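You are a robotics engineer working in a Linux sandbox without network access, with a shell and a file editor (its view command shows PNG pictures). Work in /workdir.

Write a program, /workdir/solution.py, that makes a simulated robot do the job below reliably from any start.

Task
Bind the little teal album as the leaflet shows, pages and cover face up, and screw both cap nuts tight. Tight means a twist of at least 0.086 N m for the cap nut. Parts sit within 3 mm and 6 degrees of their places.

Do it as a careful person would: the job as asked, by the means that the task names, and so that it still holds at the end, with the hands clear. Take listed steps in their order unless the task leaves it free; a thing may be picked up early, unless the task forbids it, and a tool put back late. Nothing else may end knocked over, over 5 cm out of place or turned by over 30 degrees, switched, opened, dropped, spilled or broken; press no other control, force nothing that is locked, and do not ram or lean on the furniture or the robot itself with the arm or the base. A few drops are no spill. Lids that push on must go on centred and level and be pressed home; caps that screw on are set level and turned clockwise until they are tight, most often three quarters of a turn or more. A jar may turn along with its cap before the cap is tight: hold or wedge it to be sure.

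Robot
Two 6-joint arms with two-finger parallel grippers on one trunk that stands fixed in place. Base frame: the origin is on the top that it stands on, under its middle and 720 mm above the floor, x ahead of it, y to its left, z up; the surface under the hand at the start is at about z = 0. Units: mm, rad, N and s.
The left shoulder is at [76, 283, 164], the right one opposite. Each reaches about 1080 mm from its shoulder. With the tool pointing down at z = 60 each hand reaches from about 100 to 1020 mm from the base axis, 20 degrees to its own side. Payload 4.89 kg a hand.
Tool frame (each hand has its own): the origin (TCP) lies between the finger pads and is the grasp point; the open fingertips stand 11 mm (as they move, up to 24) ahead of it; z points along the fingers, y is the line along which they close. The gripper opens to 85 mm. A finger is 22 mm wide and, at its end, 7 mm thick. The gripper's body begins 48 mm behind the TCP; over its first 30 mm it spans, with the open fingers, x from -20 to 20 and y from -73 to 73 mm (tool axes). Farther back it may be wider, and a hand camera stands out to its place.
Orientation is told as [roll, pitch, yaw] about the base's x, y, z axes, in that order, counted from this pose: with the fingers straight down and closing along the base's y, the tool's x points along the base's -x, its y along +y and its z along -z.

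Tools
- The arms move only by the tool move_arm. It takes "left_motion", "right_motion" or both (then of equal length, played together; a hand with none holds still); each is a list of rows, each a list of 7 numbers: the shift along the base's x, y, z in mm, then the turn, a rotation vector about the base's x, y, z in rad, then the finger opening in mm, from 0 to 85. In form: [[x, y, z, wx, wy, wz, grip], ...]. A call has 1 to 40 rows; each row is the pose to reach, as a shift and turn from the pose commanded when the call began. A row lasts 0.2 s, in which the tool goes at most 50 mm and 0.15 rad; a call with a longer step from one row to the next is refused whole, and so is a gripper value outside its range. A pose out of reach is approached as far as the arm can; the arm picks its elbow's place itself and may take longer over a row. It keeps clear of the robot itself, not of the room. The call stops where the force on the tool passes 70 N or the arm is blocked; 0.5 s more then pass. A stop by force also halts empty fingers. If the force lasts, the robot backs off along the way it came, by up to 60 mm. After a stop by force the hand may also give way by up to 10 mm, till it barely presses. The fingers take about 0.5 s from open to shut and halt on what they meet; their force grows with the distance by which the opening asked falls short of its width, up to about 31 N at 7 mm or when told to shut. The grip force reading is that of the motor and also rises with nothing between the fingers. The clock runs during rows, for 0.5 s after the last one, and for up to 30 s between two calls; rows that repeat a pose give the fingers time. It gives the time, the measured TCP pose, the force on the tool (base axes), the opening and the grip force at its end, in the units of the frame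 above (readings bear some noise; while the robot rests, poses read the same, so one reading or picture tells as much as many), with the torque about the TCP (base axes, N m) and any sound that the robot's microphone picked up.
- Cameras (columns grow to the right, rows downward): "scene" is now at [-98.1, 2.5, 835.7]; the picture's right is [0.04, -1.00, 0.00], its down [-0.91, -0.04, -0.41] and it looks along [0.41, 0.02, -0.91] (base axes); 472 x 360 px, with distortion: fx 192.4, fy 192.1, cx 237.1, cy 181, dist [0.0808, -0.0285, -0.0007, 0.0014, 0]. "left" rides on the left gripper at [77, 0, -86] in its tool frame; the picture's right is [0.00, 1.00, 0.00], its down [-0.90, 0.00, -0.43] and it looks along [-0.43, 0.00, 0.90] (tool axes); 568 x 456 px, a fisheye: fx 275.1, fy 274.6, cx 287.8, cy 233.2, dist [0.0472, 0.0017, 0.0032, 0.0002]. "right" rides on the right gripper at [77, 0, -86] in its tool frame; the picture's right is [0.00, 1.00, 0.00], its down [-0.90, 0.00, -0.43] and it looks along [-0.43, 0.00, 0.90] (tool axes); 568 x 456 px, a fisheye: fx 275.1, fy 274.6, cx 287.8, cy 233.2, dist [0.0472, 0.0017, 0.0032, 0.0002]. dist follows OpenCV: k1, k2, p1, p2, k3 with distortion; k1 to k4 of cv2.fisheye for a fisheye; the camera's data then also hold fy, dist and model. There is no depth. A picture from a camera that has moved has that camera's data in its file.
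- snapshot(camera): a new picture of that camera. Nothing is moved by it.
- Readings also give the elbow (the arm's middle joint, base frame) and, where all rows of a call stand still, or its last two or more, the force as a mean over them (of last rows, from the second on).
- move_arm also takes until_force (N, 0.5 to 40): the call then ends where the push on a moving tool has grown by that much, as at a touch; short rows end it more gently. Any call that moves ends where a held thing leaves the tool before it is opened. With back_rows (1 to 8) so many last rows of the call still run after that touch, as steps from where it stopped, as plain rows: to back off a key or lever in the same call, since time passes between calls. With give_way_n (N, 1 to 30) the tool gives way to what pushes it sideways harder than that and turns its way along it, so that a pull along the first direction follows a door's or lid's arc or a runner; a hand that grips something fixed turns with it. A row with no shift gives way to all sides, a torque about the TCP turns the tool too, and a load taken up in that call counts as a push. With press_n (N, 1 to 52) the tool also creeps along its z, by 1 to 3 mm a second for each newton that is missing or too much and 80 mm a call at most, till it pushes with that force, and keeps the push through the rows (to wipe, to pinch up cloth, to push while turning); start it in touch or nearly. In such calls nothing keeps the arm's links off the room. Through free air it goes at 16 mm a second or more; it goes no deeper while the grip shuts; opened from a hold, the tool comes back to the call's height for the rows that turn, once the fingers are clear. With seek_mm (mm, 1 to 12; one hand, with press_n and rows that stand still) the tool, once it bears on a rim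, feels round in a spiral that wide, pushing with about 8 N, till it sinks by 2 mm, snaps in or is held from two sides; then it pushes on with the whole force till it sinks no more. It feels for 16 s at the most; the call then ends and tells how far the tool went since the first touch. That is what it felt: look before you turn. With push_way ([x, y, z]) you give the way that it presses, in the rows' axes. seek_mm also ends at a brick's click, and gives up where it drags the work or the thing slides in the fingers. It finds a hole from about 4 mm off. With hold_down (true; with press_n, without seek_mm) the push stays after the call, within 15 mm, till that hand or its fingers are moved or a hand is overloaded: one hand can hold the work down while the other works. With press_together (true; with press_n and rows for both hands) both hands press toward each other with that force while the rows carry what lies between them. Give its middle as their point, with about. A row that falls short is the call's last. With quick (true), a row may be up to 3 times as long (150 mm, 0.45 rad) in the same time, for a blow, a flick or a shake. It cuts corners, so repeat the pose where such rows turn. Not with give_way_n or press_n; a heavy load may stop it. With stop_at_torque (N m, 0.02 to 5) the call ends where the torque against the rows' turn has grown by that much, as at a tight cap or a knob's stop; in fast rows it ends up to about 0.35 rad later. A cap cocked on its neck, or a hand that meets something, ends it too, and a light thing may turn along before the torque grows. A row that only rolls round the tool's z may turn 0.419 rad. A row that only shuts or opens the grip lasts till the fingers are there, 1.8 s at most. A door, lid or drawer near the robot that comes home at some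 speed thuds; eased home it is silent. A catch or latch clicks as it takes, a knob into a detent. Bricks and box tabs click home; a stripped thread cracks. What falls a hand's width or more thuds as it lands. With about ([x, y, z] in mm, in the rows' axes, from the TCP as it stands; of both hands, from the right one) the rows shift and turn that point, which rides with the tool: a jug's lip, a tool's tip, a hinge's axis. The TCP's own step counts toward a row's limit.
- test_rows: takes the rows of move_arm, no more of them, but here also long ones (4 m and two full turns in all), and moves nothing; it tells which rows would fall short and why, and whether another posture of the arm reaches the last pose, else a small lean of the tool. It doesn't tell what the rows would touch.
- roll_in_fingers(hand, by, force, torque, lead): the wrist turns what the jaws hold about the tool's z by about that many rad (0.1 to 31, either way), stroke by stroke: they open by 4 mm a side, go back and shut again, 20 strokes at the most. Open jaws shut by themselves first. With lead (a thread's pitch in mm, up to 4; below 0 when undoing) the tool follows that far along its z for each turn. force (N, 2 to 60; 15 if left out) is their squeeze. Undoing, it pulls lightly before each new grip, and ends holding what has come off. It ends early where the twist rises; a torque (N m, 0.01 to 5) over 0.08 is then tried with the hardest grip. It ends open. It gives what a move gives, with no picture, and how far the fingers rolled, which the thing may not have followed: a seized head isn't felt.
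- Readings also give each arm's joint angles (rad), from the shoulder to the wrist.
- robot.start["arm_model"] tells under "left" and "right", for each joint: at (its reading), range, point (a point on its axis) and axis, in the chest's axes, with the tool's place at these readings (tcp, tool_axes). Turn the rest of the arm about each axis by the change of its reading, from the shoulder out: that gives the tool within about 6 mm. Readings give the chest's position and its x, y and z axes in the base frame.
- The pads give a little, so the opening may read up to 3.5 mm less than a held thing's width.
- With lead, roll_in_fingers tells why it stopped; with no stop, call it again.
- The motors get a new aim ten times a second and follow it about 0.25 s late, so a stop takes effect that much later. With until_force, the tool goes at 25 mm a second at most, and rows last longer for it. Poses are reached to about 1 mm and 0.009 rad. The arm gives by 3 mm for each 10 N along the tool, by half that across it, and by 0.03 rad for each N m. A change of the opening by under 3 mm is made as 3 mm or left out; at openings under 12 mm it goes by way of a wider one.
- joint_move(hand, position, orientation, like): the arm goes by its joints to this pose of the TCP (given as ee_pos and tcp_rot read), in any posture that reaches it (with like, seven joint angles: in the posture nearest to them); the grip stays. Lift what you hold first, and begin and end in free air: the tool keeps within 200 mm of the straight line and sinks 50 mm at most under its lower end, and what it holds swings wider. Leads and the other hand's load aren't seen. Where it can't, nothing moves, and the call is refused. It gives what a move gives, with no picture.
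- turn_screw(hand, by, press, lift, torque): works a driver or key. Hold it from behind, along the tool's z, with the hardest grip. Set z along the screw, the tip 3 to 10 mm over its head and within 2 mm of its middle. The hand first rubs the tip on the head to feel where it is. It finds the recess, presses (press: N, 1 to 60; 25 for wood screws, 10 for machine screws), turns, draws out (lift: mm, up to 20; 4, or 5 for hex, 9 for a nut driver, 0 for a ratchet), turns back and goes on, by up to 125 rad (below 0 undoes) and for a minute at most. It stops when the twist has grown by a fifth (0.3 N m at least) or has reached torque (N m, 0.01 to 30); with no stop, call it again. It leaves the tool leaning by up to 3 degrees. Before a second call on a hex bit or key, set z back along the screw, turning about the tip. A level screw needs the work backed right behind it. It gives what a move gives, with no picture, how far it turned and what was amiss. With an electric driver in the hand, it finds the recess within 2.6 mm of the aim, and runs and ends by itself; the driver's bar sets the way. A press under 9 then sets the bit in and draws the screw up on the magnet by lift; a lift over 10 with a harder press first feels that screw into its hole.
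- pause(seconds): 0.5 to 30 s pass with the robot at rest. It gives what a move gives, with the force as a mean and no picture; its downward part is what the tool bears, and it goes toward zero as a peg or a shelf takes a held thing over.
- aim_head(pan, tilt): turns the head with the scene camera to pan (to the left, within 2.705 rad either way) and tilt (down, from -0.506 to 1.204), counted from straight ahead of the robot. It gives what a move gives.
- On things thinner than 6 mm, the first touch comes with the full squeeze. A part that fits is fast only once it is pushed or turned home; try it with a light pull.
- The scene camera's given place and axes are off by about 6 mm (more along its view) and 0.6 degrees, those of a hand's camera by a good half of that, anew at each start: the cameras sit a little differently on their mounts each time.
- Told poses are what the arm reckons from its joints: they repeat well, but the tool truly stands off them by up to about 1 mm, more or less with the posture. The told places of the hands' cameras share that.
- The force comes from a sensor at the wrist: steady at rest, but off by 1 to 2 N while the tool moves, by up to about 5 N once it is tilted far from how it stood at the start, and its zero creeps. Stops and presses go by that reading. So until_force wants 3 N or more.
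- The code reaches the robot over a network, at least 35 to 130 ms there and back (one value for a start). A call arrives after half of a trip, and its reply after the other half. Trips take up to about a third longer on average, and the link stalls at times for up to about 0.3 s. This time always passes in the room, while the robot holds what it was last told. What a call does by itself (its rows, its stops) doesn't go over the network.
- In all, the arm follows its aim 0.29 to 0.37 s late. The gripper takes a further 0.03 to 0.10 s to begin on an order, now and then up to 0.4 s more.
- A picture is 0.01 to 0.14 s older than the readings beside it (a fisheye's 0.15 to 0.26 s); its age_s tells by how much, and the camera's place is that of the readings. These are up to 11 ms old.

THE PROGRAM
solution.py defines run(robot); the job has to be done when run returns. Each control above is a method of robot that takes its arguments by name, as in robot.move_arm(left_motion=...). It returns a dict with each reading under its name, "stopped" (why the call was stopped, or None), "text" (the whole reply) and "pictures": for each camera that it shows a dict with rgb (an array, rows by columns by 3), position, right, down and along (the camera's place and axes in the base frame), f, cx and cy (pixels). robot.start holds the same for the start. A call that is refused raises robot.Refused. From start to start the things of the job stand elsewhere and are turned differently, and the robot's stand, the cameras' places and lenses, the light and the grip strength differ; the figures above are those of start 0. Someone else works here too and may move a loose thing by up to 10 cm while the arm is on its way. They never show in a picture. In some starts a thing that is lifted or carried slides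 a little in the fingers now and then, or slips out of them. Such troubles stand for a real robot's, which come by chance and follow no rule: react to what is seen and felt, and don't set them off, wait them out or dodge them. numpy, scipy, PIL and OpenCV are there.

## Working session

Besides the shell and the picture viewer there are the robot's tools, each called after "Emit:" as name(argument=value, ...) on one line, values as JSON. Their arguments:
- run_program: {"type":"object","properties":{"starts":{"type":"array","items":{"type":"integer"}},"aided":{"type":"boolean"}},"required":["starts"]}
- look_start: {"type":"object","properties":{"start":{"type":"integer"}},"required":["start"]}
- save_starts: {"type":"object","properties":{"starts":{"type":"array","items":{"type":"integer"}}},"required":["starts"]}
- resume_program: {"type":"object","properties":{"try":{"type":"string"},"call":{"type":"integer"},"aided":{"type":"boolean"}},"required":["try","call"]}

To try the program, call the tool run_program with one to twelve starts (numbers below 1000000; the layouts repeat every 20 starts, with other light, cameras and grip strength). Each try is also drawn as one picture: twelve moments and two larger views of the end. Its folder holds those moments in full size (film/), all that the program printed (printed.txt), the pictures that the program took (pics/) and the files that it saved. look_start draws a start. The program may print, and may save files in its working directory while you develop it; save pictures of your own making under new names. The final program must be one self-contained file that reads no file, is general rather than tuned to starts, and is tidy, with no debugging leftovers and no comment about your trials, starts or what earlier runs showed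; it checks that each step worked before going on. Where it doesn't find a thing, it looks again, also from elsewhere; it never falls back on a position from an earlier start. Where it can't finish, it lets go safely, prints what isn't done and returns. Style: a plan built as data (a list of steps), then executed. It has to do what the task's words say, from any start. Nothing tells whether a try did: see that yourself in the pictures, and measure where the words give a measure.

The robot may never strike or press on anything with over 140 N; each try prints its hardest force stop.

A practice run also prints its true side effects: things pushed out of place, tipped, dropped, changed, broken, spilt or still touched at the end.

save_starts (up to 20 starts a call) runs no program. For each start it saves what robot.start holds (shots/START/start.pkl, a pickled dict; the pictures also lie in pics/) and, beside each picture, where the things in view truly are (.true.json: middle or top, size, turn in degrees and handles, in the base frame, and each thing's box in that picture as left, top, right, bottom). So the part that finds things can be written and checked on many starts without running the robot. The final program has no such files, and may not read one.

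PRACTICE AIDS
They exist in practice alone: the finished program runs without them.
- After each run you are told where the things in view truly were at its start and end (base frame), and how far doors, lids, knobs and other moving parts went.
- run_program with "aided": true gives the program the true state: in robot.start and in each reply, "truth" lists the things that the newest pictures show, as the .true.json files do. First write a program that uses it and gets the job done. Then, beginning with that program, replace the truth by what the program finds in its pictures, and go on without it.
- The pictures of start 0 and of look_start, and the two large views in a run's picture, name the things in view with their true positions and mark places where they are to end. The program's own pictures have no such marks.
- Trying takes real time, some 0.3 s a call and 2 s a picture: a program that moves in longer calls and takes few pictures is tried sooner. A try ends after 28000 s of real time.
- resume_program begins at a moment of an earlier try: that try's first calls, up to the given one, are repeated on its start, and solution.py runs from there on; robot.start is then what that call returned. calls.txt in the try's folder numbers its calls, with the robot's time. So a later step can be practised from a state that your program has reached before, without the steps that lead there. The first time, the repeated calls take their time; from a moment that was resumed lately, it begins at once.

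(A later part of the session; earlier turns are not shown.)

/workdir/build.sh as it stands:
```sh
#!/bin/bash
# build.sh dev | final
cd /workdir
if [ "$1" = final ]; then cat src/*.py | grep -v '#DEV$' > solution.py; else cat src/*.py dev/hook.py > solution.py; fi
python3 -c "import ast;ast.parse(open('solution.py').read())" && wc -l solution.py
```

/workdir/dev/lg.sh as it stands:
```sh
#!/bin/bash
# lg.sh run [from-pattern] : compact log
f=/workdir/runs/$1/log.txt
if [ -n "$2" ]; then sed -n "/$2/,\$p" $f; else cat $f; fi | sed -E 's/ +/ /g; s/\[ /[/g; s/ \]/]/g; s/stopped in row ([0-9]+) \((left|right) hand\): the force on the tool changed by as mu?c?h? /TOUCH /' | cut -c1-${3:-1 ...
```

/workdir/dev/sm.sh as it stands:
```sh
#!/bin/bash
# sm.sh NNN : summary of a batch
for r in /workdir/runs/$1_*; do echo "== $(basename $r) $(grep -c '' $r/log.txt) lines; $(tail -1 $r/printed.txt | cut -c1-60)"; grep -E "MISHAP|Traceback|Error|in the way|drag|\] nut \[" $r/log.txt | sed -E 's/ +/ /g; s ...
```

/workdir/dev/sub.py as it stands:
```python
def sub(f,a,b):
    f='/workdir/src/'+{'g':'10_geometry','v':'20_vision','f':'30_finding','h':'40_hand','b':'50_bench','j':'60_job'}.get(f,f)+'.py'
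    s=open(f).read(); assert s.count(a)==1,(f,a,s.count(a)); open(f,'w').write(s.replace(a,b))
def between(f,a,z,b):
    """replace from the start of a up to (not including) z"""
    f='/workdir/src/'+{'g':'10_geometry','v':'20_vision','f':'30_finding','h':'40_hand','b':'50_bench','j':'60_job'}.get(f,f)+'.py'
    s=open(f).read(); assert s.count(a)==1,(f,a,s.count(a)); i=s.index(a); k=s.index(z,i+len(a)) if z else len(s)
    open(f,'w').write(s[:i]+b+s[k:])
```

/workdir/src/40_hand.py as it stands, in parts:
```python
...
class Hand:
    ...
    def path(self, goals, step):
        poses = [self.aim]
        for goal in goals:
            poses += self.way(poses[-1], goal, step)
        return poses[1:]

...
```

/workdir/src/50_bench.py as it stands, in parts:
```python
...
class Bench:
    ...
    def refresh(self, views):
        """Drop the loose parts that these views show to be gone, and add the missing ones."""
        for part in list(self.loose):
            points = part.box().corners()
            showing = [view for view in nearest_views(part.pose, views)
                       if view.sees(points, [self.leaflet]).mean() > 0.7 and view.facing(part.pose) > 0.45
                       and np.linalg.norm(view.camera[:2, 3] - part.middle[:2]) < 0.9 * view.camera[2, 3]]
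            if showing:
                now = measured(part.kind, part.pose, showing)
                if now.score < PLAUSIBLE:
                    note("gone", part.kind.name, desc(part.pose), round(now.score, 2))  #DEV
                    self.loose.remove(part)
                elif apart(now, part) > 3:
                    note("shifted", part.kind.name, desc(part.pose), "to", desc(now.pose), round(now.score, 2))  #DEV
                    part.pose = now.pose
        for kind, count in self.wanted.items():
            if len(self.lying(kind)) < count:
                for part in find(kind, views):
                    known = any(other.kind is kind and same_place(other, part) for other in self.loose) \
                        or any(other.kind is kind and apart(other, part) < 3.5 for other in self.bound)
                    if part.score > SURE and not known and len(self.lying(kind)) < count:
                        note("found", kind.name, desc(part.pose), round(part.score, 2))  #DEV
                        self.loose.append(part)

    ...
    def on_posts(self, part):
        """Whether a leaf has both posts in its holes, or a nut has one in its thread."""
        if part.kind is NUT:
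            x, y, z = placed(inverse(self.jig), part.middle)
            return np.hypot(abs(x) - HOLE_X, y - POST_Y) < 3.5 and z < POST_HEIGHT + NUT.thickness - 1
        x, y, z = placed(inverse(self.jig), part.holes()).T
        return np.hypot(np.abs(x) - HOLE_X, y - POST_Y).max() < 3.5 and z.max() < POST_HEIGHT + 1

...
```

```bash
cd /workdir; ls runs | tail -3; for r in runs/03*; do ./dev/lg.sh $(basename $r) "" 170 | grep -v "in hand\|line up\|feel"; done
```

```text
029_start0
030_start10
031_start17
[1] on posts? [299.43 -65.16 16.64] hd -90.02 lean [1.5 0.7] 0.21 rise [-3.49 -5.55]
[2] found cream page [307.18 -55.2 32.22] hd -90.95 lean [-0.2 -21.3] 0.91
[2] ===== thread the cream page onto the posts
 <cp 0 t=351.1>
[3] inspect cream page [307.17 -55.14 32.08] hd -90.99 lean [-0.1 -21.3] 0.92
[3] grasp [307.51 -56.88 41.6] hd 89.01 lean [9.4 -0.2] open 64.0 grounded True cost 3.72
[4] last look [307.06 -55.24 32.09] hd -91.04 lean [-0.2 -21.4] 0.94
[4] gripped opening 52.9 force 19.7 [-9.3, -0.4, 1.0] short -4.87
[5] MISHAP the cream page sits askew in the fingers
 <cp 1 t=369.6>
[5] lay down cream page [384.93 -64.93 7.9] hd -89.94 lean [0. 0.] on edge False
[6] inspect cream page [385.62 -64.01 7.9] hd -90.31 lean [0. -0.] 0.98
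[6] grasp [385.63 -60.74 27.21] hd -90.31 lean [-9.2 0.] open 64.0 grounded True cost 1.59
[7] last look [385.51 -64.2 7.96] hd -90.24 lean [1. -0.6] 1.0
[7] gripped opening 55.5 force 20.1 [-0.7, -1.2, 4.7] short -1.55
[8] MISHAP the right hand was stopped: stopped in row 7 (right hand): the held thing left the tool; the commanded pose is now the measured one
 <cp 2 t=404.7>
[9] on posts? [299.83 -65.12 19.99] hd -90.44 lean [-2.9 -0.3] 0.17 rise [-3.29 0.69]
[10] found cream page [309.23 -64.29 32.15] hd -88.54 lean [0.5 -21.5] 0.91
[11] inspect cream page [309.41 -64.46 32.18] hd -88.54 lean [0.4 -21.7] 1.0
[11] grasp [309.82 -66.07 41.44] hd -88.54 lean [9. 0.2] open 64.0 grounded True cost 3.64
[12] last look [309.54 -64.45 31.96] hd -88.54 lean [0.5 -21.6] 0.99
[12] gripped opening 52.5 force 3.1 [-2.8, -0.8, 4.1] short -3.42
[13] MISHAP the cream page sits askew in the fingers
 <cp 3 t=432.6>
[13] lay down cream page [384.93 -64.93 7.9] hd -89.94 lean [0. 0.] on edge False
[14] inspect cream page [385.39 -64.45 7.9] hd -89.65 lean [0. -0.] 0.98
[14] grasp [385.37 -61.17 27.21] hd -89.65 lean [-9.2 -0.1] open 64.0 grounded True cost 1.59
[15] last look [385.06 -64.65 7.91] hd -89.65 lean [0.9 -0.6] 1.0
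[15] gripped opening 55.5 force 20.0 [-0.4, -0.6, 3.7] short -1.41
[21] lowered [299.68 -64.35 30.97] hd -90.14 lean [-4.4 0.1] holes [-40.49 19.64 18.49 39.27 19.47 24.62]
[22] MISHAP the cream page slipped out of the fingers
 <cp 4 t=475.5>
[23] on posts? [300.73 -64.67 22.08] hd -89.76 lean [0.5 0.8] 0.94 rise [0.73 0.04]
[25] on posts? [300.78 -64.71 22.07] hd -90.11 lean [0.2 0.9] 0.93 rise [0.46 0.23]
[25] ===== thread the front cover onto the posts
 <cp 5 t=488.0>
[25] ===== screw the first cap nut tight
 <cp 6 t=488.0>
[25] ===== screw the second cap nut tight
 <cp 7 t=488.0>
[25] ===== take the hands away
 <cp 8 t=488.0>
[1] on posts? [320.18 -65.44 13.91] hd -90.19 lean [0.1 2.7] 0.92 rise [-0.24 -0.33]
[2] shifted spacer strip [320.18 -65.44 13.91] hd -90.19 lean [0.1 2.7] to [321.03 -66.43 24.49] hd -90.13 lean [-6.3 5.3] 0.8
[2] ===== thread the spacer strip onto the posts
 <cp 0 t=266.0>
[3] on posts? [320.38 -65.38 13.95] hd -90.15 lean [0. 1.5] 0.92 rise [-0.23 -0.27]
[3] ===== thread the pink page onto the posts
 <cp 1 t=270.4>
[3] ===== thread the spacer strip onto the posts
 <cp 2 t=270.4>
[3] ===== thread the cream page onto the posts
 <cp 3 t=270.4>
[3] ===== thread the front cover onto the posts
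 <cp 4 t=270.4>
[3] ===== screw the first cap nut tight
 <cp 5 t=270.4>
[3] ===== screw the second cap nut tight
 <cp 6 t=270.4>
[3] ===== take the hands away
 <cp 7 t=270.4>
```

```bash
cd /workdir && python3 - <<'E'
import sys; sys.path.insert(0,'dev')
from sub import *
sub('b','''            if showing:
''','''            if showing and not self.on_posts(part):
''')
E
./build.sh dev
```

```text
1699 solution.py
```

Emit:
run_program(starts=[7,8,12,19,17,22,25,38,30,21,20,35], aided=true)

```text
start 7: the program ran to its end; ended at 930 s after 381 calls; force stops 0; side effects: none; picture: runs/032_start7/film.png
truly, at the start (base frame, mm): yellow album page middle [372.0, -252.0, 18.0], turned 48.0 degrees; spacer strip middle [218.0, 126.0, 7.0], turned 26.0 degrees; pink album page middle [451.0, 314.0, 12.0], turned 2.0 degrees; spacer strip middle [430.0, -382.0, 8.0], turned 107.0 degrees; cream album page middle [384.0, 134.0, 13.0], turned 175.0 degrees; front cover middle [290.0, -395.0, 18.0], turned -88.0 degrees; cap nut middle [224.0, 46.0, 12.0], turned 38.0 degrees; cap nut middle [211.0, -224.0, 6.0], turned -56.0 degrees; album leaflet middle [570.0, -65.0, 133.0], turned -90.0 degrees; quilt square middle [818.0, -382.0, 160.0], its own corners [[973.0, -210.0, 160.0], [669.0, -228.0, 163.0], [674.0, -534.0, 161.0], [977.0, -518.0, 167.0]], 100% lying open; ironing board middle [820.0, -350.0, -281.0], turned -90.0 degrees; iron heat dial middle [820.0, 45.0, 238.0], turned to 0.0 degrees (shut 0.0, open 270.0); iron middle [820.0, 60.0, 235.0], turned -90.0 degrees; album project board middle [340.0, -65.0, 8.0], turned -90.0 degrees; back cover middle [300.0, -65.0, 20.0], turned -90.0 degrees
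truly, at the end (base frame, mm): yellow album page middle [301.0, -65.0, 11.0], turned -89.0 degrees; pink album page middle [300.0, -65.0, 17.0], turned -90.0 degrees; cream album page middle [300.0, -64.0, 20.0], turned -90.0 degrees; front cover middle [300.0, -65.0, 23.0], turned -90.0 degrees; cap nut middle [320.0, -25.0, 30.0], turned -5.0 degrees; cap nut middle [320.0, -105.0, 30.0], turned -163.0 degrees
truly, parts that move: iron heat dial turns from 0 (shut) to 270 (open) degrees: 0 at the start, 0 to 0 on the way, 0 at the end
The album is bound.

start 8: the program ran to its end; ended at 842 s after 331 calls; force stops 0; side effects: none; picture: runs/032_start8/film.png
truly, at the start (base frame, mm): yellow album page middle [350.0, -283.0, 16.0], turned 132.0 degrees; spacer strip middle [314.0, 141.0, 8.0], turned 95.0 degrees; pink album page middle [446.0, 335.0, 13.0], turned -31.0 degrees; spacer strip middle [318.0, -472.0, 18.0], turned 82.0 degrees; cream album page middle [395.0, 105.0, 17.0], turned -91.0 degrees; front cover middle [290.0, -395.0, 18.0], turned -88.0 degrees; cap nut middle [469.0, -310.0, 9.0], turned 80.0 degrees; cap nut middle [419.0, -378.0, 12.0], turned 61.0 degrees; quilt square middle [818.0, -382.0, 160.0], its own corners [[973.0, -210.0, 160.0], [669.0, -228.0, 163.0], [674.0, -534.0, 161.0], [977.0, -518.0, 167.0]], 100% lying open; ironing board middle [820.0, -350.0, -281.0], turned -90.0 degrees; album leaflet middle [570.0, -65.0, 133.0], turned -90.0 degrees; iron heat dial middle [820.0, 45.0, 238.0], turned to 0.0 degrees (shut 0.0, open 270.0); iron middle [820.0, 60.0, 235.0], turned -90.0 degrees; album project board middle [340.0, -65.0, 8.0], turned -90.0 degrees; back cover middle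 [300.0, -65.0, 20.0], turned -90.0 degrees
truly, at the end (base frame, mm): yellow album page middle [300.0, -65.0, 11.0], turned -90.0 degrees; pink album page middle [299.0, -65.0, 17.0], turned -89.0 degrees; cream album page middle [300.0, -65.0, 20.0], turned -90.0 degrees; front cover middle [299.0, -65.0, 23.0], turned -90.0 degrees; cap nut middle [320.0, -105.0, 30.0], turned -23.0 degrees; cap nut middle [319.0, -25.0, 30.0], turned 90.0 degrees
truly, parts that move: iron heat dial turns from 0 (shut) to 270 (open) degrees: 0 at the start, 0 to 0 on the way, 0 at the end
The album is bound.

start 12: the program ran to its end; ended at 918 s after 331 calls; force stops 0; side effects: none; picture: runs/032_start12/film.png
truly, at the start (base frame, mm): yellow album page middle [417.0, -188.0, 19.0], turned -97.0 degrees; spacer strip middle [219.0, 133.0, 7.0], turned -82.0 degrees; pink album page middle [436.0, 240.0, 14.0], turned -134.0 degrees; spacer strip middle [371.0, -482.0, 8.0], turned 7.0 degrees; cream album page middle [391.0, 46.0, 16.0], turned -90.0 degrees; front cover middle [290.0, -395.0, 18.0], turned -88.0 degrees; cap nut middle [325.0, 80.0, 12.0], turned 2.0 degrees; cap nut middle [247.0, -40.0, 12.0], turned 107.0 degrees; album leaflet middle [570.0, -65.0, 133.0], turned -90.0 degrees; quilt square middle [818.0, -382.0, 160.0], its own corners [[973.0, -210.0, 160.0], [669.0, -228.0, 163.0], [674.0, -534.0, 161.0], [977.0, -518.0, 167.0]], 100% lying open; ironing board middle [820.0, -350.0, -281.0], turned -90.0 degrees; iron heat dial middle [820.0, 45.0, 238.0], turned to 0.0 degrees (shut 0.0, open 270.0); iron middle [820.0, 60.0, 235.0], turned -90.0 degrees; album project board middle [340.0, -65.0, 8.0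], turned -90.0 degrees; back cover middle [300.0, -65.0, 20.0], turned -90.0 degrees
truly, at the end (base frame, mm): yellow album page middle [300.0, -64.0, 11.0], turned -91.0 degrees; pink album page middle [300.0, -64.0, 17.0], turned -91.0 degrees; front cover middle [299.0, -65.0, 23.0], turned -91.0 degrees; cap nut middle [320.0, -25.0, 30.0], turned -34.0 degrees; cap nut middle [320.0, -105.0, 30.0], turned 12.0 degrees
truly, parts that move: iron heat dial turns from 0 (shut) to 270 (open) degrees: 0 at the start, 0 to 0 on the way, 0 at the end
The album is bound.

start 19: the program ran to its end; ended at 877 s after 375 calls; force stops 0; side effects: none; picture: runs/032_start19/film.png
truly, at the start (base frame, mm): yellow album page middle [404.0, -160.0, 16.0], turned -105.0 degrees; spacer strip middle [304.0, 158.0, 13.0], turned -116.0 degrees; pink album page middle [393.0, 299.0, 16.0], turned 102.0 degrees; spacer strip middle [444.0, -366.0, 8.0], turned -176.0 degrees; cream album page middle [374.0, 55.0, 17.0], turned 92.0 degrees; front cover middle [290.0, -395.0, 18.0], turned -88.0 degrees; cap nut middle [316.0, -196.0, 12.0], turned 135.0 degrees; cap nut middle [213.0, -267.0, 9.0], turned -146.0 degrees; quilt square middle [818.0, -382.0, 160.0], its own corners [[973.0, -210.0, 160.0], [669.0, -228.0, 163.0], [674.0, -534.0, 161.0], [977.0, -518.0, 167.0]], 100% lying open; album leaflet middle [570.0, -65.0, 133.0], turned -90.0 degrees; iron heat dial middle [820.0, 45.0, 238.0], turned to 0.0 degrees (shut 0.0, open 270.0); ironing board middle [820.0, -350.0, -281.0], turned -90.0 degrees; iron middle [820.0, 60.0, 235.0], turned -90.0 degrees; album project board middle [340.0, -65.0, 8.0], turned -90.0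 degrees; back cover middle [300.0, -65.0, 20.0], turned -90.0 degrees
truly, at the end (base frame, mm): yellow album page middle [300.0, -66.0, 11.0], turned -90.0 degrees; pink album page middle [299.0, -65.0, 17.0], turned -90.0 degrees; cream album page middle [299.0, -65.0, 20.0], turned -90.0 degrees; front cover middle [300.0, -65.0, 23.0], turned -90.0 degrees; cap nut middle [319.0, -25.0, 30.0], turned 124.0 degrees; cap nut middle [320.0, -105.0, 30.0], turned -162.0 degrees
truly, parts that move: iron heat dial turns from 0 (shut) to 270 (open) degrees: 0 at the start, 0 to 0 on the way, 0 at the end
The album is bound.

start 17: the program ran to its end; ended at 890 s after 355 calls; force stops 0; side effects: none; picture: runs/032_start17/film.png
truly, at the start (base frame, mm): yellow album page middle [362.0, -238.0, 14.0], turned -29.0 degrees; spacer strip middle [409.0, 178.0, 8.0], turned 4.0 degrees; pink album page middle [426.0, 256.0, 15.0], turned 28.0 degrees; spacer strip middle [326.0, -436.0, 19.0], turned -118.0 degrees; cream album page middle [343.0, 91.0, 12.0], turned 63.0 degrees; front cover middle [290.0, -395.0, 18.0], turned -88.0 degrees; cap nut middle [228.0, 26.0, 12.0], turned -76.0 degrees; cap nut middle [213.0, -139.0, 9.0], turned -54.0 degrees; album leaflet middle [570.0, -65.0, 133.0], turned -90.0 degrees; quilt square middle [818.0, -382.0, 160.0], its own corners [[973.0, -210.0, 160.0], [669.0, -228.0, 163.0], [674.0, -534.0, 161.0], [977.0, -518.0, 167.0]], 100% lying open; ironing board middle [820.0, -350.0, -281.0], turned -90.0 degrees; iron heat dial middle [820.0, 45.0, 238.0], turned to 0.0 degrees (shut 0.0, open 270.0); iron middle [820.0, 60.0, 235.0], turned -90.0 degrees; album project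 board middle [340.0, -65.0, 8.0], turned -90.0 degrees; back cover middle [300.0, -65.0, 20.0], turned -90.0 degrees
truly, at the end (base frame, mm): yellow album page middle [300.0, -65.0, 11.0], turned -90.0 degrees; pink album page middle [299.0, -65.0, 17.0], turned -90.0 degrees; cream album page middle [300.0, -65.0, 20.0], turned -90.0 degrees; front cover middle [299.0, -65.0, 23.0], turned -90.0 degrees; cap nut middle [320.0, -105.0, 30.0], turned -146.0 degrees; cap nut middle [319.0, -25.0, 30.0], turned 175.0 degrees
truly, parts that move: iron heat dial turns from 0 (shut) to 270 (open) degrees: 0 at the start, 0 to 0 on the way, 0 at the end
The album is bound.

start 22: the program ran to its end; ended at 786 s after 303 calls; force stops 0; side effects: none; picture: runs/032_start22/film.png
truly, at the start (base frame, mm): yellow album page middle [407.0, -160.0, 16.0], turned -93.0 degrees; spacer strip middle [311.0, 63.0, 16.0], turned -167.0 degrees; pink album page middle [362.0, 199.0, 15.0], turned -162.0 degrees; spacer strip middle [246.0, -288.0, 8.0], turned 155.0 degrees; cream album page middle [402.0, 4.0, 13.0], turned -108.0 degrees; front cover middle [290.0, -395.0, 18.0], turned -88.0 degrees; cap nut middle [241.0, -101.0, 12.0], turned 18.0 degrees; cap nut middle [236.0, 8.0, 12.0], turned -162.0 degrees; quilt square middle [818.0, -382.0, 160.0], its own corners [[973.0, -210.0, 160.0], [669.0, -227.0, 163.0], [674.0, -534.0, 161.0], [977.0, -518.0, 167.0]], 100% lying open; ironing board middle [820.0, -350.0, -281.0], turned -90.0 degrees; album leaflet middle [570.0, -65.0, 133.0], turned -90.0 degrees; iron heat dial middle [820.0, 45.0, 238.0], turned to 0.0 degrees (shut 0.0, open 270.0); iron middle [820.0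, 60.0, 235.0], turned -90.0 degrees; album project board middle [340.0, -65.0, 8.0], turned -90.0 degrees; back cover middle [300.0, -65.0, 20.0], turned -90.0 degrees
truly, at the end (base frame, mm): yellow album page middle [300.0, -66.0, 11.0], turned -90.0 degrees; pink album page middle [300.0, -66.0, 17.0], turned -90.0 degrees; spacer strip middle [320.0, -66.0, 18.0], turned -89.0 degrees; cream album page middle [300.0, -66.0, 20.0], turned -89.0 degrees; front cover middle [300.0, -66.0, 23.0], turned -89.0 degrees; cap nut middle [320.0, -105.0, 30.0], turned 5.0 degrees; cap nut middle [320.0, -25.0, 30.0], turned 165.0 degrees
truly, parts that move: iron heat dial turns from 0 (shut) to 270 (open) degrees: 0 at the start, 0 to 0 on the way, 0 at the end
The album is bound.

start 25: the program ran to its end; ended at 852 s after 349 calls; force stops 0; side effects: none; picture: runs/032_start25/film.png
truly, at the start (base frame, mm): yellow album page middle [409.0, -210.0, 16.0], turned -80.0 degrees; spacer strip middle [224.0, 64.0, 8.0], turned -27.0 degrees; pink album page middle [339.0, 293.0, 15.0], turned 71.0 degrees; spacer strip middle [310.0, -310.0, 17.0], turned 66.0 degrees; cream album page middle [350.0, 133.0, 14.0], turned 58.0 degrees; front cover middle [290.0, -395.0, 18.0], turned -88.0 degrees; cap nut middle [318.0, -251.0, 12.0], turned 58.0 degrees; cap nut middle [428.0, -379.0, 12.0], turned -35.0 degrees; album leaflet middle [570.0, -65.0, 133.0], turned -90.0 degrees; iron heat dial middle [820.0, 45.0, 238.0], turned to 0.0 degrees (shut 0.0, open 270.0); iron middle [820.0, 60.0, 235.0], turned -90.0 degrees; quilt square middle [818.0, -382.0, 160.0], its own corners [[973.0, -210.0, 160.0], [669.0, -227.0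, 163.0], [674.0, -534.0, 161.0], [977.0, -518.0, 167.0]], 100% lying open; ironing board middle [820.0, -350.0, -281.0], turned -90.0 degrees; album project board middle [340.0, -65.0, 8.0], turned -90.0 degrees; back cover middle [300.0, -65.0, 20.0], turned -90.0 degrees
truly, at the end (base frame, mm): yellow album page middle [299.0, -64.0, 11.0], turned -89.0 degrees; pink album page middle [300.0, -65.0, 17.0], turned -89.0 degrees; cream album page middle [300.0, -65.0, 20.0], turned -90.0 degrees; front cover middle [299.0, -65.0, 23.0], turned -90.0 degrees; cap nut middle [320.0, -105.0, 30.0], turned 56.0 degrees; cap nut middle [319.0, -25.0, 30.0], turned -6.0 degrees
truly, parts that move: iron heat dial turns from 0 (shut) to 270 (open) degrees: 0 at the start, 0 to 0 on the way, 0 at the end
The album is bound.

start 38: the program ran to its end; ended at 875 s after 361 calls; force stops 0; side effects: none; picture: runs/032_start38/film.png
truly, at the start (base frame, mm): yellow album page middle [380.0, -216.0, 16.0], turned 48.0 degrees; spacer strip middle [251.0, 177.0, 12.0], turned -16.0 degrees; pink album page middle [468.0, 238.0, 8.0], turned 111.0 degrees; spacer strip middle [332.0, -360.0, 18.0], turned 144.0 degrees; cream album page middle [421.0, 76.0, 15.0], turned -94.0 degrees; front cover middle [290.0, -395.0, 18.0], turned -88.0 degrees; cap nut middle [324.0, 61.0, 12.0], turned -175.0 degrees; cap nut middle [245.0, -242.0, 12.0], turned -68.0 degrees; quilt square middle [818.0, -382.0, 160.0], its own corners [[973.0, -210.0, 160.0], [669.0, -228.0, 163.0], [674.0, -534.0, 161.0], [977.0, -518.0, 167.0]], 100% lying open; ironing board middle [820.0, -350.0, -281.0], turned -90.0 degrees; album leaflet middle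 [570.0, -65.0, 133.0], turned -90.0 degrees; iron heat dial middle [820.0, 45.0, 238.0], turned to 0.0 degrees (shut 0.0, open 270.0); iron middle [820.0, 60.0, 235.0], turned -90.0 degrees
truly, at the end (base frame, mm): yellow album page middle [300.0, -66.0, 11.0], turned -89.0 degrees; pink album page middle [300.0, -66.0, 17.0], turned -90.0 degrees; front cover middle [300.0, -66.0, 23.0], turned -90.0 degrees; cap nut middle [320.0, -105.0, 30.0], turned 131.0 degrees; cap nut middle [319.0, -25.0, 30.0], turned -49.0 degrees
truly, parts that move: iron heat dial turns from 0 (shut) to 270 (open) degrees: 0 at the start, 0 to 0 on the way, 0 at the end
The album is bound.

start 30: the program ran to its end; ended at 835 s after 328 calls; force stops 0; side effects: none; picture: runs/032_start30/film.png
truly, at the start (base frame, mm): yellow album page middle [340.0, -255.0, 9.0], turned 53.0 degrees; spacer strip middle [210.0, 41.0, 7.0], turned 4.0 degrees; pink album page middle [461.0, 312.0, 8.0], turned 23.0 degrees; spacer strip middle [399.0, -452.0, 17.0], turned -166.0 degrees; cream album page middle [395.0, 105.0, 17.0], turned -91.0 degrees; front cover middle [290.0, -395.0, 18.0], turned -88.0 degrees; cap nut middle [213.0, -165.0, 9.0], turned 152.0 degrees; cap nut middle [397.0, -501.0, 12.0], turned 139.0 degrees; quilt square middle [818.0, -382.0, 160.0], its own corners [[973.0, -210.0, 160.0], [669.0, -228.0, 163.0], [674.0, -534.0, 161.0], [977.0, -518.0, 167.0]], 100% lying open; album leaflet middle [570.0, -65.0, 133.0], turned -90.0 degrees; ironing board middle [820.0, -350.0, -281.0], turned -90.0 degrees; iron heat dial middle [820.0, 45.0, 238.0], turned to 0.0 degrees (shut 0.0, open 270.0); iron middle [820.0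, 60.0, 235.0], turned -90.0 degrees; album project board middle [340.0, -65.0, 8.0], turned -90.0 degrees
truly, at the end (base frame, mm): yellow album page middle [299.0, -66.0, 12.0], turned -89.0 degrees; pink album page middle [300.0, -66.0, 17.0], turned -90.0 degrees; cream album page middle [299.0, -66.0, 20.0], turned -90.0 degrees; front cover middle [300.0, -66.0, 23.0], turned -89.0 degrees; cap nut middle [320.0, -105.0, 30.0], turned -9.0 degrees; cap nut middle [319.0, -25.0, 30.0], turned 175.0 degrees
truly, parts that move: iron heat dial turns from 0 (shut) to 270 (open) degrees: 0 at the start, 0 to 0 on the way, 0 at the end
The album is bound.

start 21: the program ran to its end; ended at 871 s after 332 calls; force stops 0; side effects: none; picture: runs/032_start21/film.png
truly, at the start (base frame, mm): yellow album page middle [369.0, -243.0, 15.0], turned 133.0 degrees; spacer strip middle [319.0, 64.0, 8.0], turned -39.0 degrees; pink album page middle [424.0, 289.0, 14.0], turned 167.0 degrees; spacer strip middle [216.0, -206.0, 7.0], turned -61.0 degrees; cream album page middle [359.0, 152.0, 15.0], turned 136.0 degrees; front cover middle [290.0, -395.0, 18.0], turned -88.0 degrees; cap nut middle [209.0, -158.0, 6.0], turned -73.0 degrees; cap nut middle [346.0, -441.0, 12.0], turned 152.0 degrees; album leaflet middle [570.0, -65.0, 133.0], turned -90.0 degrees; quilt square middle [818.0, -382.0, 160.0], its own corners [[973.0, -210.0, 160.0], [669.0, -228.0, 163.0], [674.0, -534.0, 161.0], [977.0, -518.0, 167.0]], 100% lying open; ironing board middle [820.0, -350.0, -281.0], turned -90.0 degrees; iron heat dial middle [820.0, 45.0, 238.0], turned to 0.0 degrees (shut 0.0, open 270.0); iron middle [820.0, 60.0, 235.0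], turned -90.0 degrees; album project board middle [340.0, -65.0, 8.0], turned -90.0 degrees; back cover middle [300.0, -65.0, 20.0], turned -90.0 degrees
truly, at the end (base frame, mm): yellow album page middle [300.0, -66.0, 12.0], turned -90.0 degrees; pink album page middle [300.0, -66.0, 17.0], turned -90.0 degrees; cream album page middle [300.0, -66.0, 20.0], turned -90.0 degrees; front cover middle [300.0, -65.0, 23.0], turned -90.0 degrees; cap nut middle [320.0, -105.0, 30.0], turned 152.0 degrees; cap nut middle [320.0, -25.0, 30.0], turned 180.0 degrees
truly, parts that move: iron heat dial turns from 0 (shut) to 270 (open) degrees: 0 at the start, 0 to 0 on the way, 0 at the end
The album is bound.

start 20: the program ran to its end; ended at 478 s after 336 calls; force stops 0; side effects: none; picture: runs/032_start20/film.png
truly, at the start (base frame, mm): yellow album page middle [367.0, -147.0, 18.0], turned -105.0 degrees; spacer strip middle [183.0, 208.0, 8.0], turned -17.0 degrees; pink album page middle [277.0, 348.0, 15.0], turned -122.0 degrees; spacer strip middle [264.0, -298.0, 21.0], turned 171.0 degrees; cream album page middle [339.0, 183.0, 15.0], turned 139.0 degrees; front cover middle [240.0, -345.0, 18.0], turned -88.0 degrees; cap nut middle [398.0, -250.0, 12.0], turned 81.0 degrees; cap nut middle [252.0, -133.0, 12.0], turned -104.0 degrees; iron heat dial middle [770.0, 95.0, 238.0], turned to 0.0 degrees (shut 0.0, open 270.0); iron middle [770.0, 110.0, 235.0], turned -90.0 degrees; album leaflet middle [520.0, -15.0, 133.0], turned -90.0 degrees; quilt square middle [768.0, -332.0, 160.0], its own corners [[923.0, -160.0, 160.0], [619.0, -178.0, 163.0], [624.0, -484.0, 161.0], [927.0, -468.0, 167.0]], 100%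 lying open; ironing board middle [770.0, -300.0, -281.0], turned -90.0 degrees; album project board middle [290.0, -15.0, 8.0], turned -90.0 degrees
truly, at the end (base frame, mm): yellow album page middle [257.0, -45.0, 12.0], turned -90.0 degrees; spacer strip middle [188.0, 178.0, 8.0], turned -16.0 degrees; pink album page middle [246.0, 3.0, 17.0], turned -92.0 degrees; spacer strip middle [277.0, -45.0, 13.0], turned -90.0 degrees; cream album page middle [344.0, 152.0, 15.0], turned 140.0 degrees; front cover middle [246.0, -374.0, 18.0], turned -88.0 degrees; cap nut middle [404.0, -278.0, 12.0], turned 81.0 degrees; cap nut middle [258.0, -162.0, 12.0], turned -104.0 degrees
truly, parts that move: iron heat dial turns from 0 (shut) to 270 (open) degrees: 0 at the start, 0 to 0 on the way, 0 at the end
Stopped: there was no room to grasp the pink page. Not done: thread the pink page onto the posts; thread the spacer strip onto the posts; thread the cream page onto the posts; thread the front cover onto the posts; screw the first cap nut tight; screw the second cap nut tight

start 35: the program ran to its end; ended at 926 s after 358 calls; force stops 0; side effects: none; picture: runs/032_start35/film.png
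truly, at the start (base frame, mm): yellow album page middle [374.0, -158.0, 15.0], turned -39.0 degrees; spacer strip middle [291.0, 205.0, 18.0], turned 64.0 degrees; pink album page middle [418.0, 349.0, 14.0], turned -180.0 degrees; spacer strip middle [215.0, -249.0, 12.0], turned 134.0 degrees; cream album page middle [378.0, 183.0, 15.0], turned 32.0 degrees; front cover middle [290.0, -345.0, 18.0], turned -88.0 degrees; cap nut middle [247.0, -134.0, 12.0], turned -79.0 degrees; cap nut middle [246.0, 1.0, 12.0], turned -134.0 degrees; album leaflet middle [570.0, -15.0, 133.0], turned -90.0 degrees; quilt square middle [818.0, -332.0, 160.0], its own corners [[973.0, -160.0, 160.0], [669.0, -178.0, 163.0], [674.0, -484.0, 161.0], [977.0, -468.0, 167.0]], 100% lying open; ironing board middle [820.0, -300.0, -281.0], turned -90.0 degrees; iron heat dial middle [820.0, 95.0, 238.0], turned to 0.0 degrees (shut 0.0, open 270.0); iron middle [820.0, 110.0, 235.0], turned -90.0 degrees; album project board middle [340.0, -15.0, 8.0], turned -90.0 degrees; back cover middle [300.0, -15.0, 20.0], turned -90.0 degrees
truly, at the end (base frame, mm): yellow album page middle [301.0, -15.0, 12.0], turned -89.0 degrees; pink album page middle [300.0, -15.0, 17.0], turned -89.0 degrees; cream album page middle [300.0, -15.0, 20.0], turned -89.0 degrees; front cover middle [300.0, -15.0, 23.0], turned -89.0 degrees; cap nut middle [320.0, 25.0, 30.0], turned -79.0 degrees; cap nut middle [320.0, -55.0, 30.0], turned 179.0 degrees
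truly, parts that move: iron heat dial turns from 0 (shut) to 270 (open) degrees: 0 at the start, 0 to 0 on the way, 0 at the end
The album is bound.
```

```bash
cd /workdir; ./dev/sm.sh 032; for r in runs/032_*; do echo $r $(grep -E "\] roll" $r/log.txt | awk '{printf "%s/%s%s ", $3,$4, ($6 ~ /^\[/ ? "" : $6 ~ /^it/ ? "s" : "*")}' | cut -c1-200); done
```

```text
== 032_start12 188 lines; The album is bound.
[76] nut [320.78 -25.16 37.16]  0.81 over its seat 1.16
[80] MISHAP the cap nut had to be stood level first
[93] nut [ 320.21 -104.85 36.85]  0.74 over its seat 0.85
== 032_start17 206 lines; The album is bound.
[79] MISHAP the cap nut had to be stood level first
[91] nut [320.33 -24.38 36.98]  0.77 over its seat 0.78
[101] nut [ 320.46 -104.81 36.76]  0.75 over its seat 0.56
== 032_start19 197 lines; The album is bound.
[44] MISHAP the spacer strip sits askew in the fingers
[81] nut [319.76 -25.37 36.56]  0.9 over its seat 0.66
[85] MISHAP the cap nut had to be stood level first
[95] nut [ 319.57 -105.93 36.76]  0.83 over its seat 0.86
== 032_start20 232 lines; Stopped: there was no room to grasp the pink page. Not done:
[36] MISHAP the left hand  row 14 (left hand): the held thing left the tool
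[56] MISHAP the pink page does not go over the posts
[88] MISHAP the pink page does not go over the posts
[94] MISHAP the pink page slipped out of the fingers
[97] MISHAP the left hand was stopped: fell short
[97] MISHAP the left hand was stopped: fell short
[102] MISHAP the fingers did not take hold of the pink page
[103] drag pink page [246.98 -12.99 42.84] hd 180.00 lean [ 0. -0.] by [ 0. 25. 0.]
[103] MISHAP there was no room to grasp the pink page
== 032_start21 172 lines; The album is bound.
[73] nut [320.36 -25.51 38.11]  0.81 over its seat 1.51
[77] MISHAP the cap nut had to be stood level first
[87] nut [ 320.93 -105.22 37.62]  0.75 over its seat 1.02
== 032_start22 168 lines; The album is bound.
[75] nut [320.11 -24.76 37.16]  0.79 over its seat 0.96
[85] nut [ 320.13 -105.2 37.71]  0.65 over its seat 1.51
== 032_start25 211 lines; The album is bound.
[92] nut [319.39 -25.15 36.67]  0.77 over its seat 0.57
[103] nut [ 319.77 -104.73 36.59]  0.77 over its seat 0.49
== 032_start30 177 lines; The album is bound.
[73] nut [319.4 -25.71 36.81]  0.78 over its seat 0.71
[77] MISHAP the cap nut had to be stood level first
[88] nut [ 319.98 -105.33 36.6 ]  0.68 over its seat 0.5
== 032_start35 203 lines; The album is bound.
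[17] MISHAP the yellow page sits askew in the fingers
[75] MISHAP the cap nut has moved
[76] MISHAP the cap nut is no longer where it was
[86] nut [319.87 24.78 37.4 ]  0.77 over its seat 0.9
[97] nut [320.38 -54.67 37.16]  0.8 over its seat 0.66
== 032_start38 202 lines; The album is bound.
[79] MISHAP the cap nut has moved
[93] nut [319.48 -24.69 36.63]  0.76 over its seat 0.53
[103] nut [ 320.54 -104.85 37. ]  0.74 over its seat 0.89
== 032_start7 204 lines; The album is bound.
[53] MISHAP the spacer strip does not lie down on the stack
[55] drag spacer strip [320.68 -65.68 44.93] hd 180.00 lean [ 0. -0.] by [25. 0. 0.]
[55] MISHAP there was no room to grasp the spacer strip
[56] MISHAP the spacer strip is no longer where it was
[84] nut [320.46 -25.74 36.77]  0.72 over its seat 0.87
[88] MISHAP the cap nut had to be stood level first
[98] nut [ 320.77 -104.93 37.21]  0.8 over its seat 1.31
== 032_start8 184 lines; The album is bound.
[76] nut [319.21 -25.45 36.99]  0.74 over its seat 0.89
[80] MISHAP the cap nut had to be stood level first
[90] nut [ 319.27 -105.34 37.46]  0.79 over its seat 1.36
runs/032_start12 13.998/6 13.998/6 10.053/6* 0.716/2* 13.998/6 13.998/6 13.998/9 0.89/2* 2.635/4*
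runs/032_start17 13.998/6 13.998/6 9.774/6* 0.017/2* 13.998/6 13.998/6 10.21/6* 0.017/2*
runs/032_start19 13.998/6 13.998/6 9.861/6* 0.157/2* 13.998/6 13.998/6 10.402/6* 0.332/2*
runs/032_start20
runs/032_start21 13.998/6 13.998/6 9.687/6* 0.0/2* 13.998/6 13.998/6 10.14/6* 0.0/2*
runs/032_start22 13.998/6 13.998/6 9.861/6* 0.157/2* 13.998/6 13.998/6 9.861/6* 0.157/2*
runs/032_start25 13.998/6 13.998/6 9.809/6* 0.14/2* 13.998/6 13.998/6 10.245/6* 0.017/2*
runs/032_start30 13.998/6 13.998/6 9.756/6* 0.017/2* 13.998/6 13.998/6 10.385/6* 0.017/2*
runs/032_start35 13.998/6 13.998/6 9.704/6* 0.0/2* 13.998/6 13.998/6 10.158/6* 0.017/2*
runs/032_start38 13.998/6 13.998/6 9.756/6* 0.017/2* 13.998/6 13.998/6 9.756/6* 0.017/2*
runs/032_start7 13.998/6 13.998/6 9.879/6* 0.017/2* 13.998/6 13.998/6 9.774/6* 0.017/2*
runs/032_start8 13.998/6 13.998/6 9.861/6* 0.017/2* 13.998/6 13.998/6 10.402/6* 0.349/2*
```

```bash
cd /workdir && ./dev/lg.sh 032_start20 "thread the pink" 170 | grep -v "in hand" | head -70; cat runs/032_start20/printed.txt | tail -5; ./dev/lg.sh 032_start7 "" 170 | grep -v "in hand" | sed -n '/^\[44\]/,/^\[58\]/p'
```

```text
[33] ===== thread the pink page onto the posts
 <cp 2 t=183.5>
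[34] inspect pink page [277.81 347.66 14.64] hd -122.41 lean [-0.2 -7.6] 0.98
[34] grasp [283.91 359.32 31.01] hd -123.96 lean [-16.3 5.6] open 64.0 grounded False cost 1.09
[35] last look [277.83 347.73 15.07] hd -122.23 lean [0.4 -7.4] 0.97
[35] feel None [284.49 360.79 34.4] hd -124.08 lean [-16.4 5.1] [-0.4, -0.5, -0.2]
[35] feel None [283.49 360.09 31.3] hd -124.08 lean [-16.4 5.2] [-0.6, -0.5, -0.1]
[35] gripped opening 55.7 force 17.5 [-0.8, -0.4, -0.1] short 0.37
[36] MISHAP the left hand was stopped: stopped in row 14 (left hand): the held thing left the tool; the commanded pose is now the measured one
 <cp 3 t=209.6>
[37] on posts? [250.76 -15.02 16.44] hd -90.11 lean [1.3 0.7] 0.0 rise [1.32 -0.52]
[38] gone cap nut [252.07 -132.61 18.74] hd 0.00 lean [0. 0.] 0.0
[38] found pink page [256.47 65.66 18.25] hd -89.70 lean [1.9 0.1] 0.97
[39] gone cream page [339.22 182.64 16.56] hd 138.84 lean [6.7 -0.3] 0.22
[39] found cream page [344.41 151.72 16.45] hd 139.69 lean [6.6 -0.3] 0.93
[39] found cap nut [278.73 -18.09 15.74] hd 0.00 lean [0. -0.] 0.48
[39] inspect pink page [256.45 65.55 18.1] hd -89.70 lean [1.3 -0.7] 0.98
[39] grasp [256.23 73.2 33.58] hd 90.30 lean [1.3 -0.7] open 64.0 grounded False cost 0.13
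[40] last look [256.19 65.48 17.86] hd -89.72 lean [1.2 -0.9] 0.98
[40] feel None [255.79 72.69 37.6] hd 90.45 lean [1.4 -0.9] [0.0, -0.4, 0.6]
[40] feel None [255.59 73.39 33.7] hd 90.45 lean [1.4 -0.8] [0.3, -0.2, 0.5]
[40] gripped opening 55.7 force 18.2 [0.3, 0.0, 0.6] short 0.31
[43] line up [0.08 0.08 -0.42 0.15 0.08 -0.62] nudge [0. 0. 0.]
[43] feel TOUCH [250.99 -6.71 51.5] hd 89.87 lean [0.3 -0.] [-0.2, -0.1, 1.0]
[44] lowered [251.16 -15.14 35.88] hd -90.09 lean [-0.1 0.1] holes [-39.96 20.38 26.95 40.04 20.33 27.11]
[45] line up [-0.15 0.12 0.04 -0.02 0.12 -0.15] nudge [0. 0. 0.]
[45] feel TOUCH [250.89 -6.81 51.3] hd 89.87 lean [0.3 -0.] [-0.1, 0.0, 1.3]
[46] lowered [251.07 -15.2 36.01] hd -90.08 lean [-0.2 0.2] holes [-39.91 20.28 27.03 40.09 20.24 27.24]
[47] line up [0.24 0.25 -0.43 0.31 0.25 0.03] nudge [0. 0. 0.]
[47] feel TOUCH [250.59 -8.01 51.1] hd 89.93 lean [0.8 -0.5] [-0.3, -0.2, 1.1]
[48] lowered [250.89 -16.19 35.99] hd -90.09 lean [0.3 -0.3] holes [-38.92 20.11 27.52 41.08 20.05 27.09]
[49] line up [0.17 -0.33 0.21 0.24 -0.33 -0.01] nudge [0. 0. 0.]
[49] feel TOUCH [250.89 -5.71 51.3] hd 89.87 lean [0.3 -0.] [0.1, -0.2, 0.9]
[50] lowered [250.97 -13.97 36.12] hd -90.10 lean [-0.2 0.2] holes [-41.14 20.19 27.14 38.86 20.12 27.37]
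[51] line up [0.61 0.12 0.21 0.75 0.12 -0.09] nudge [0. 0. 0.]
[52] line up [-0.29 -0.17 0.14 -0.68 -0.17 0.34] nudge [0.41 0.07 0.]
[53] line up [0.41 0.03 0.04 0.02 0.03 0.24] nudge [0.11 -0.03 0.]
[53] feel TOUCH [250.79 -6.81 51.4] hd 90.33 lean [0.7 -0.4] [0.0, 0.0, 0.5]
[54] lowered [251.4 -15.15 35.34] hd -89.76 lean [0.1 -0.1] holes [-40.07 20.39 26.66 39.92 20.79 26.49]
[55] line up [-0.22 -0.13 0.03 0. -0.13 0.2] nudge [0. 0. 0.]
[55] feel TOUCH [250.29 -6.71 51.1] hd 89.82 lean [0.7 -0.5] [0.3, -0.5, 0.7]
[56] lowered [250.66 -15.22 35.58] hd -90.19 lean [0.1 -0.3] holes [-39.85 19.95 26.97 40.15 19.75 26.78]
[56] MISHAP the pink page does not go over the posts
 <cp 4 t=275.6>
[56] lay down pink page [334.96 -15.11 7.8] hd -90.04 lean [0. 0.] on edge False
[56] feel TOUCH [334.99 -7.21 25.8] hd 89.76 lean [0.2 -0.2] [0.3, 0.2, 0.4]
[57] gone cap nut [278.73 -18.09 15.74] hd 0.00 lean [0. -0.] 0.02
[57] inspect pink page [335.32 -15.77 7.8] hd -90.33 lean [-0. -0.] 1.0
[57] grasp [335.3 -19.05 27.11] hd 89.67 lean [9.2 -0.1] open 64.0 grounded True cost 1.58
[58] last look [335.37 -15.75 7.97] hd -90.28 lean [-0.6 -0.8] 1.0
[58] feel None [334.99 -20.01 31.4] hd 89.87 lean [9.2 -0.1] [0.2, -0.1, 0.4]
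[58] feel TOUCH [335.59 -18.61 25.2] hd 89.87 lean [9.2 -0.1] [0.5, 0.1, 0.7]
[58] gripped opening 55.7 force 18.7 [0.3, 1.0, 3.1] short -1.96
[61] line up [0.53 0.29 -0.2 0.34 0.29 -0.2] nudge [0. 0. 0.]
[62] line up [-0.42 -0.75 0.13 -0.63 -0.75 0.05] nudge [0.26 0.18 0.]
[63] line up [0.5 0.37 0.33 0.28 0.37 0.26] nudge [-0.05 -0.27 0.]
[64] line up [-0.14 0.6 0.01 -0.33 0.6 -0.01] nudge [0.18 -0.05 0.]
[65] line up [-0.85 0.19 0.61 -0.55 0.19 0.56] nudge [0.04 0.31 0.]
[65] feel TOUCH [251.29 -18.81 53.7] hd 89.99 lean [9.6 -0.] [0.3, -0.2, 0.7]
[66] lowered [251.36 -15.32 35.58] hd -90.26 lean [-0. 0.] holes [-39.73 20.69 26.75 40.27 20.4 26.81]
[67] line up [0.14 0.2 -0.3 0.48 0.2 -0.29] nudge [0. 0. 0.]
[68] line up [0.66 -0.05 -0.01 0.32 -0.05 -0.01] nudge [0.19 0.12 0.]
[69] line up [-0.24 -0.16 0.3 -0.55 -0.16 0.33] nudge [0.48 0.09 0.]
[70] line up [0.78 -0.4 -0.04 0.43 -0.4 0.] nudge [0.24 -0.01 0.]
[71] line up [-0.6 -0.28 0.47 -0.24 -0.28 0.45] nudge [0.61 -0.25 0.]
[71] feel TOUCH [251.19 -18.61 53.7] hd 89.99 lean [9.6 -0.] [0.1, -0.1, 0.7]
[72] lowered [251.44 -15.02 35.88] hd -90.33 lean [0.1 0.3] holes [-40. 20.83 27.03 40. 20.43 26.94]
[73] line up [0.73 0.11 -0.35 0.39 0.11 -0.05] nudge [0. 0. 0.]
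[74] line up [-0.41 0.18 -0.02 -0.65 0.17 0.29] nudge [0.33 0.06 0.]
[75] line up [-0.29 0.16 -0.5 -0.54 0.16 -0.05] nudge [0.02 0.17 0.]
Stopped: there was no room to grasp the pink page. Not done: thread the pink page onto the posts; thread the spacer strip onto the posts; thread the cream page onto the posts; thread the front cover onto the posts; screw the first cap nut tight; screw the second cap nut tight
[44] inspect spacer strip [430.14 -381.99 9.4] hd 106.74 lean [0. -0.] 1.0
[44] grasp [431.26 -385.71 31.94] hd 106.74 lean [8.8 2.6] open 22.0 grounded True cost 0.76
[45] last look [430.2 -382.23 10.02] hd 106.72 lean [0.7 0.3] 0.96
[45] feel None [431.16 -386.8 35.7] hd 106.72 lean [8.8 2.5] [0.6, -0.6, 1.2]
[45] feel TOUCH [431.26 -385.8 31.3] hd 106.72 lean [8.8 2.5] [-0.5, -0.3, 1.0]
[45] gripped opening 13.9 force 24.0 [-0.6, -0.2, 0.7] short -0.63
[48] line up [-0.26 -0.27 0.18 -0.31 -0.27 -0.01] nudge [0. 0. 0.]
[48] feel TOUCH [321.06 -61.3 50.4] hd -90.22 lean [-9.3 -0.1] [-0.4, -1.0, 0.9]
[49] lowered [320.71 -65.26 28.74] hd -90.10 lean [-0. -0.3] holes [-40.28 20.27 19.82 39.72 20.28 19.86]
[50] on posts? [320.94 -65.15 28.75] hd -89.85 lean [0.7 2.7] 0.91 rise [10.31 9.38]
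[50] feel TOUCH [320.66 -65.7 52.] hd 89.99 lean [-0. -0.1] [-0.7, -0.4, 1.6]
[51] on posts? [320.75 -65.08 29.04] hd -89.76 lean [0.8 2.7] 0.91 rise [10.69 9.6]
[51] feel TOUCH [320.76 -65.3 52.] hd 90.10 lean [-0.2 0.2] [-0.9, 1.1, 1.3]
[52] on posts? [320.51 -65.16 28.68] hd -89.68 lean [0.6 2.1] 0.89 rise [10.23 9.33]
[52] feel TOUCH [319.96 -65.8 51.9] hd 89.70 lean [0. -0.] [-0.9, -0.5, 1.1]
[53] on posts? [320.58 -64.99 28.6] hd -89.61 lean [0.8 1.4] 0.9 rise [10.25 9.14]
[53] feel TOUCH [321.16 -65.2 51.9] hd 89.87 lean [0.1 -0.] [-0.8, -0.5, 1.5]
[53] MISHAP the spacer strip does not lie down on the stack
 <cp 4 t=312.8>
[55] inspect spacer strip [320.68 -65.68 21.29] hd -90.50 lean [0.5 -5.5] 0.66
[55] drag spacer strip [320.68 -65.68 44.93] hd 180.00 lean [0. -0.] by [25. 0. 0.]
[55] feel TOUCH [320.66 -65.4 42.8] hd -180.00 lean [0.1 0.2] [0.0, -0.3, 1.0]
[55] wipe None [345.86 -66.2 40.6] hd -180.00 lean [0.1 0.2] [-1.4, -0.2, -0.7]
[55] MISHAP there was no room to grasp the spacer strip
 <cp 5 t=344.9>
[56] gone spacer strip [345.68 -65.68 21.29] hd -90.50 lean [0.5 -5.5] 0.02
[56] found spacer strip [320.69 -65.51 19.52] hd 89.82 lean [0.1 -1.] 0.96
[56] MISHAP the spacer strip is no longer where it was
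 <cp 6 t=347.6>
[57] on posts? [320.57 -65.58 19.52] hd -90.12 lean [0.1 2.] 0.95 rise [0.71 0.53]
[57] ===== thread the cream page onto the posts
 <cp 7 t=350.1>
[58] inspect cream page [383.04 132.09 14.77] hd 174.63 lean [12.9 -1.8] 1.0
```

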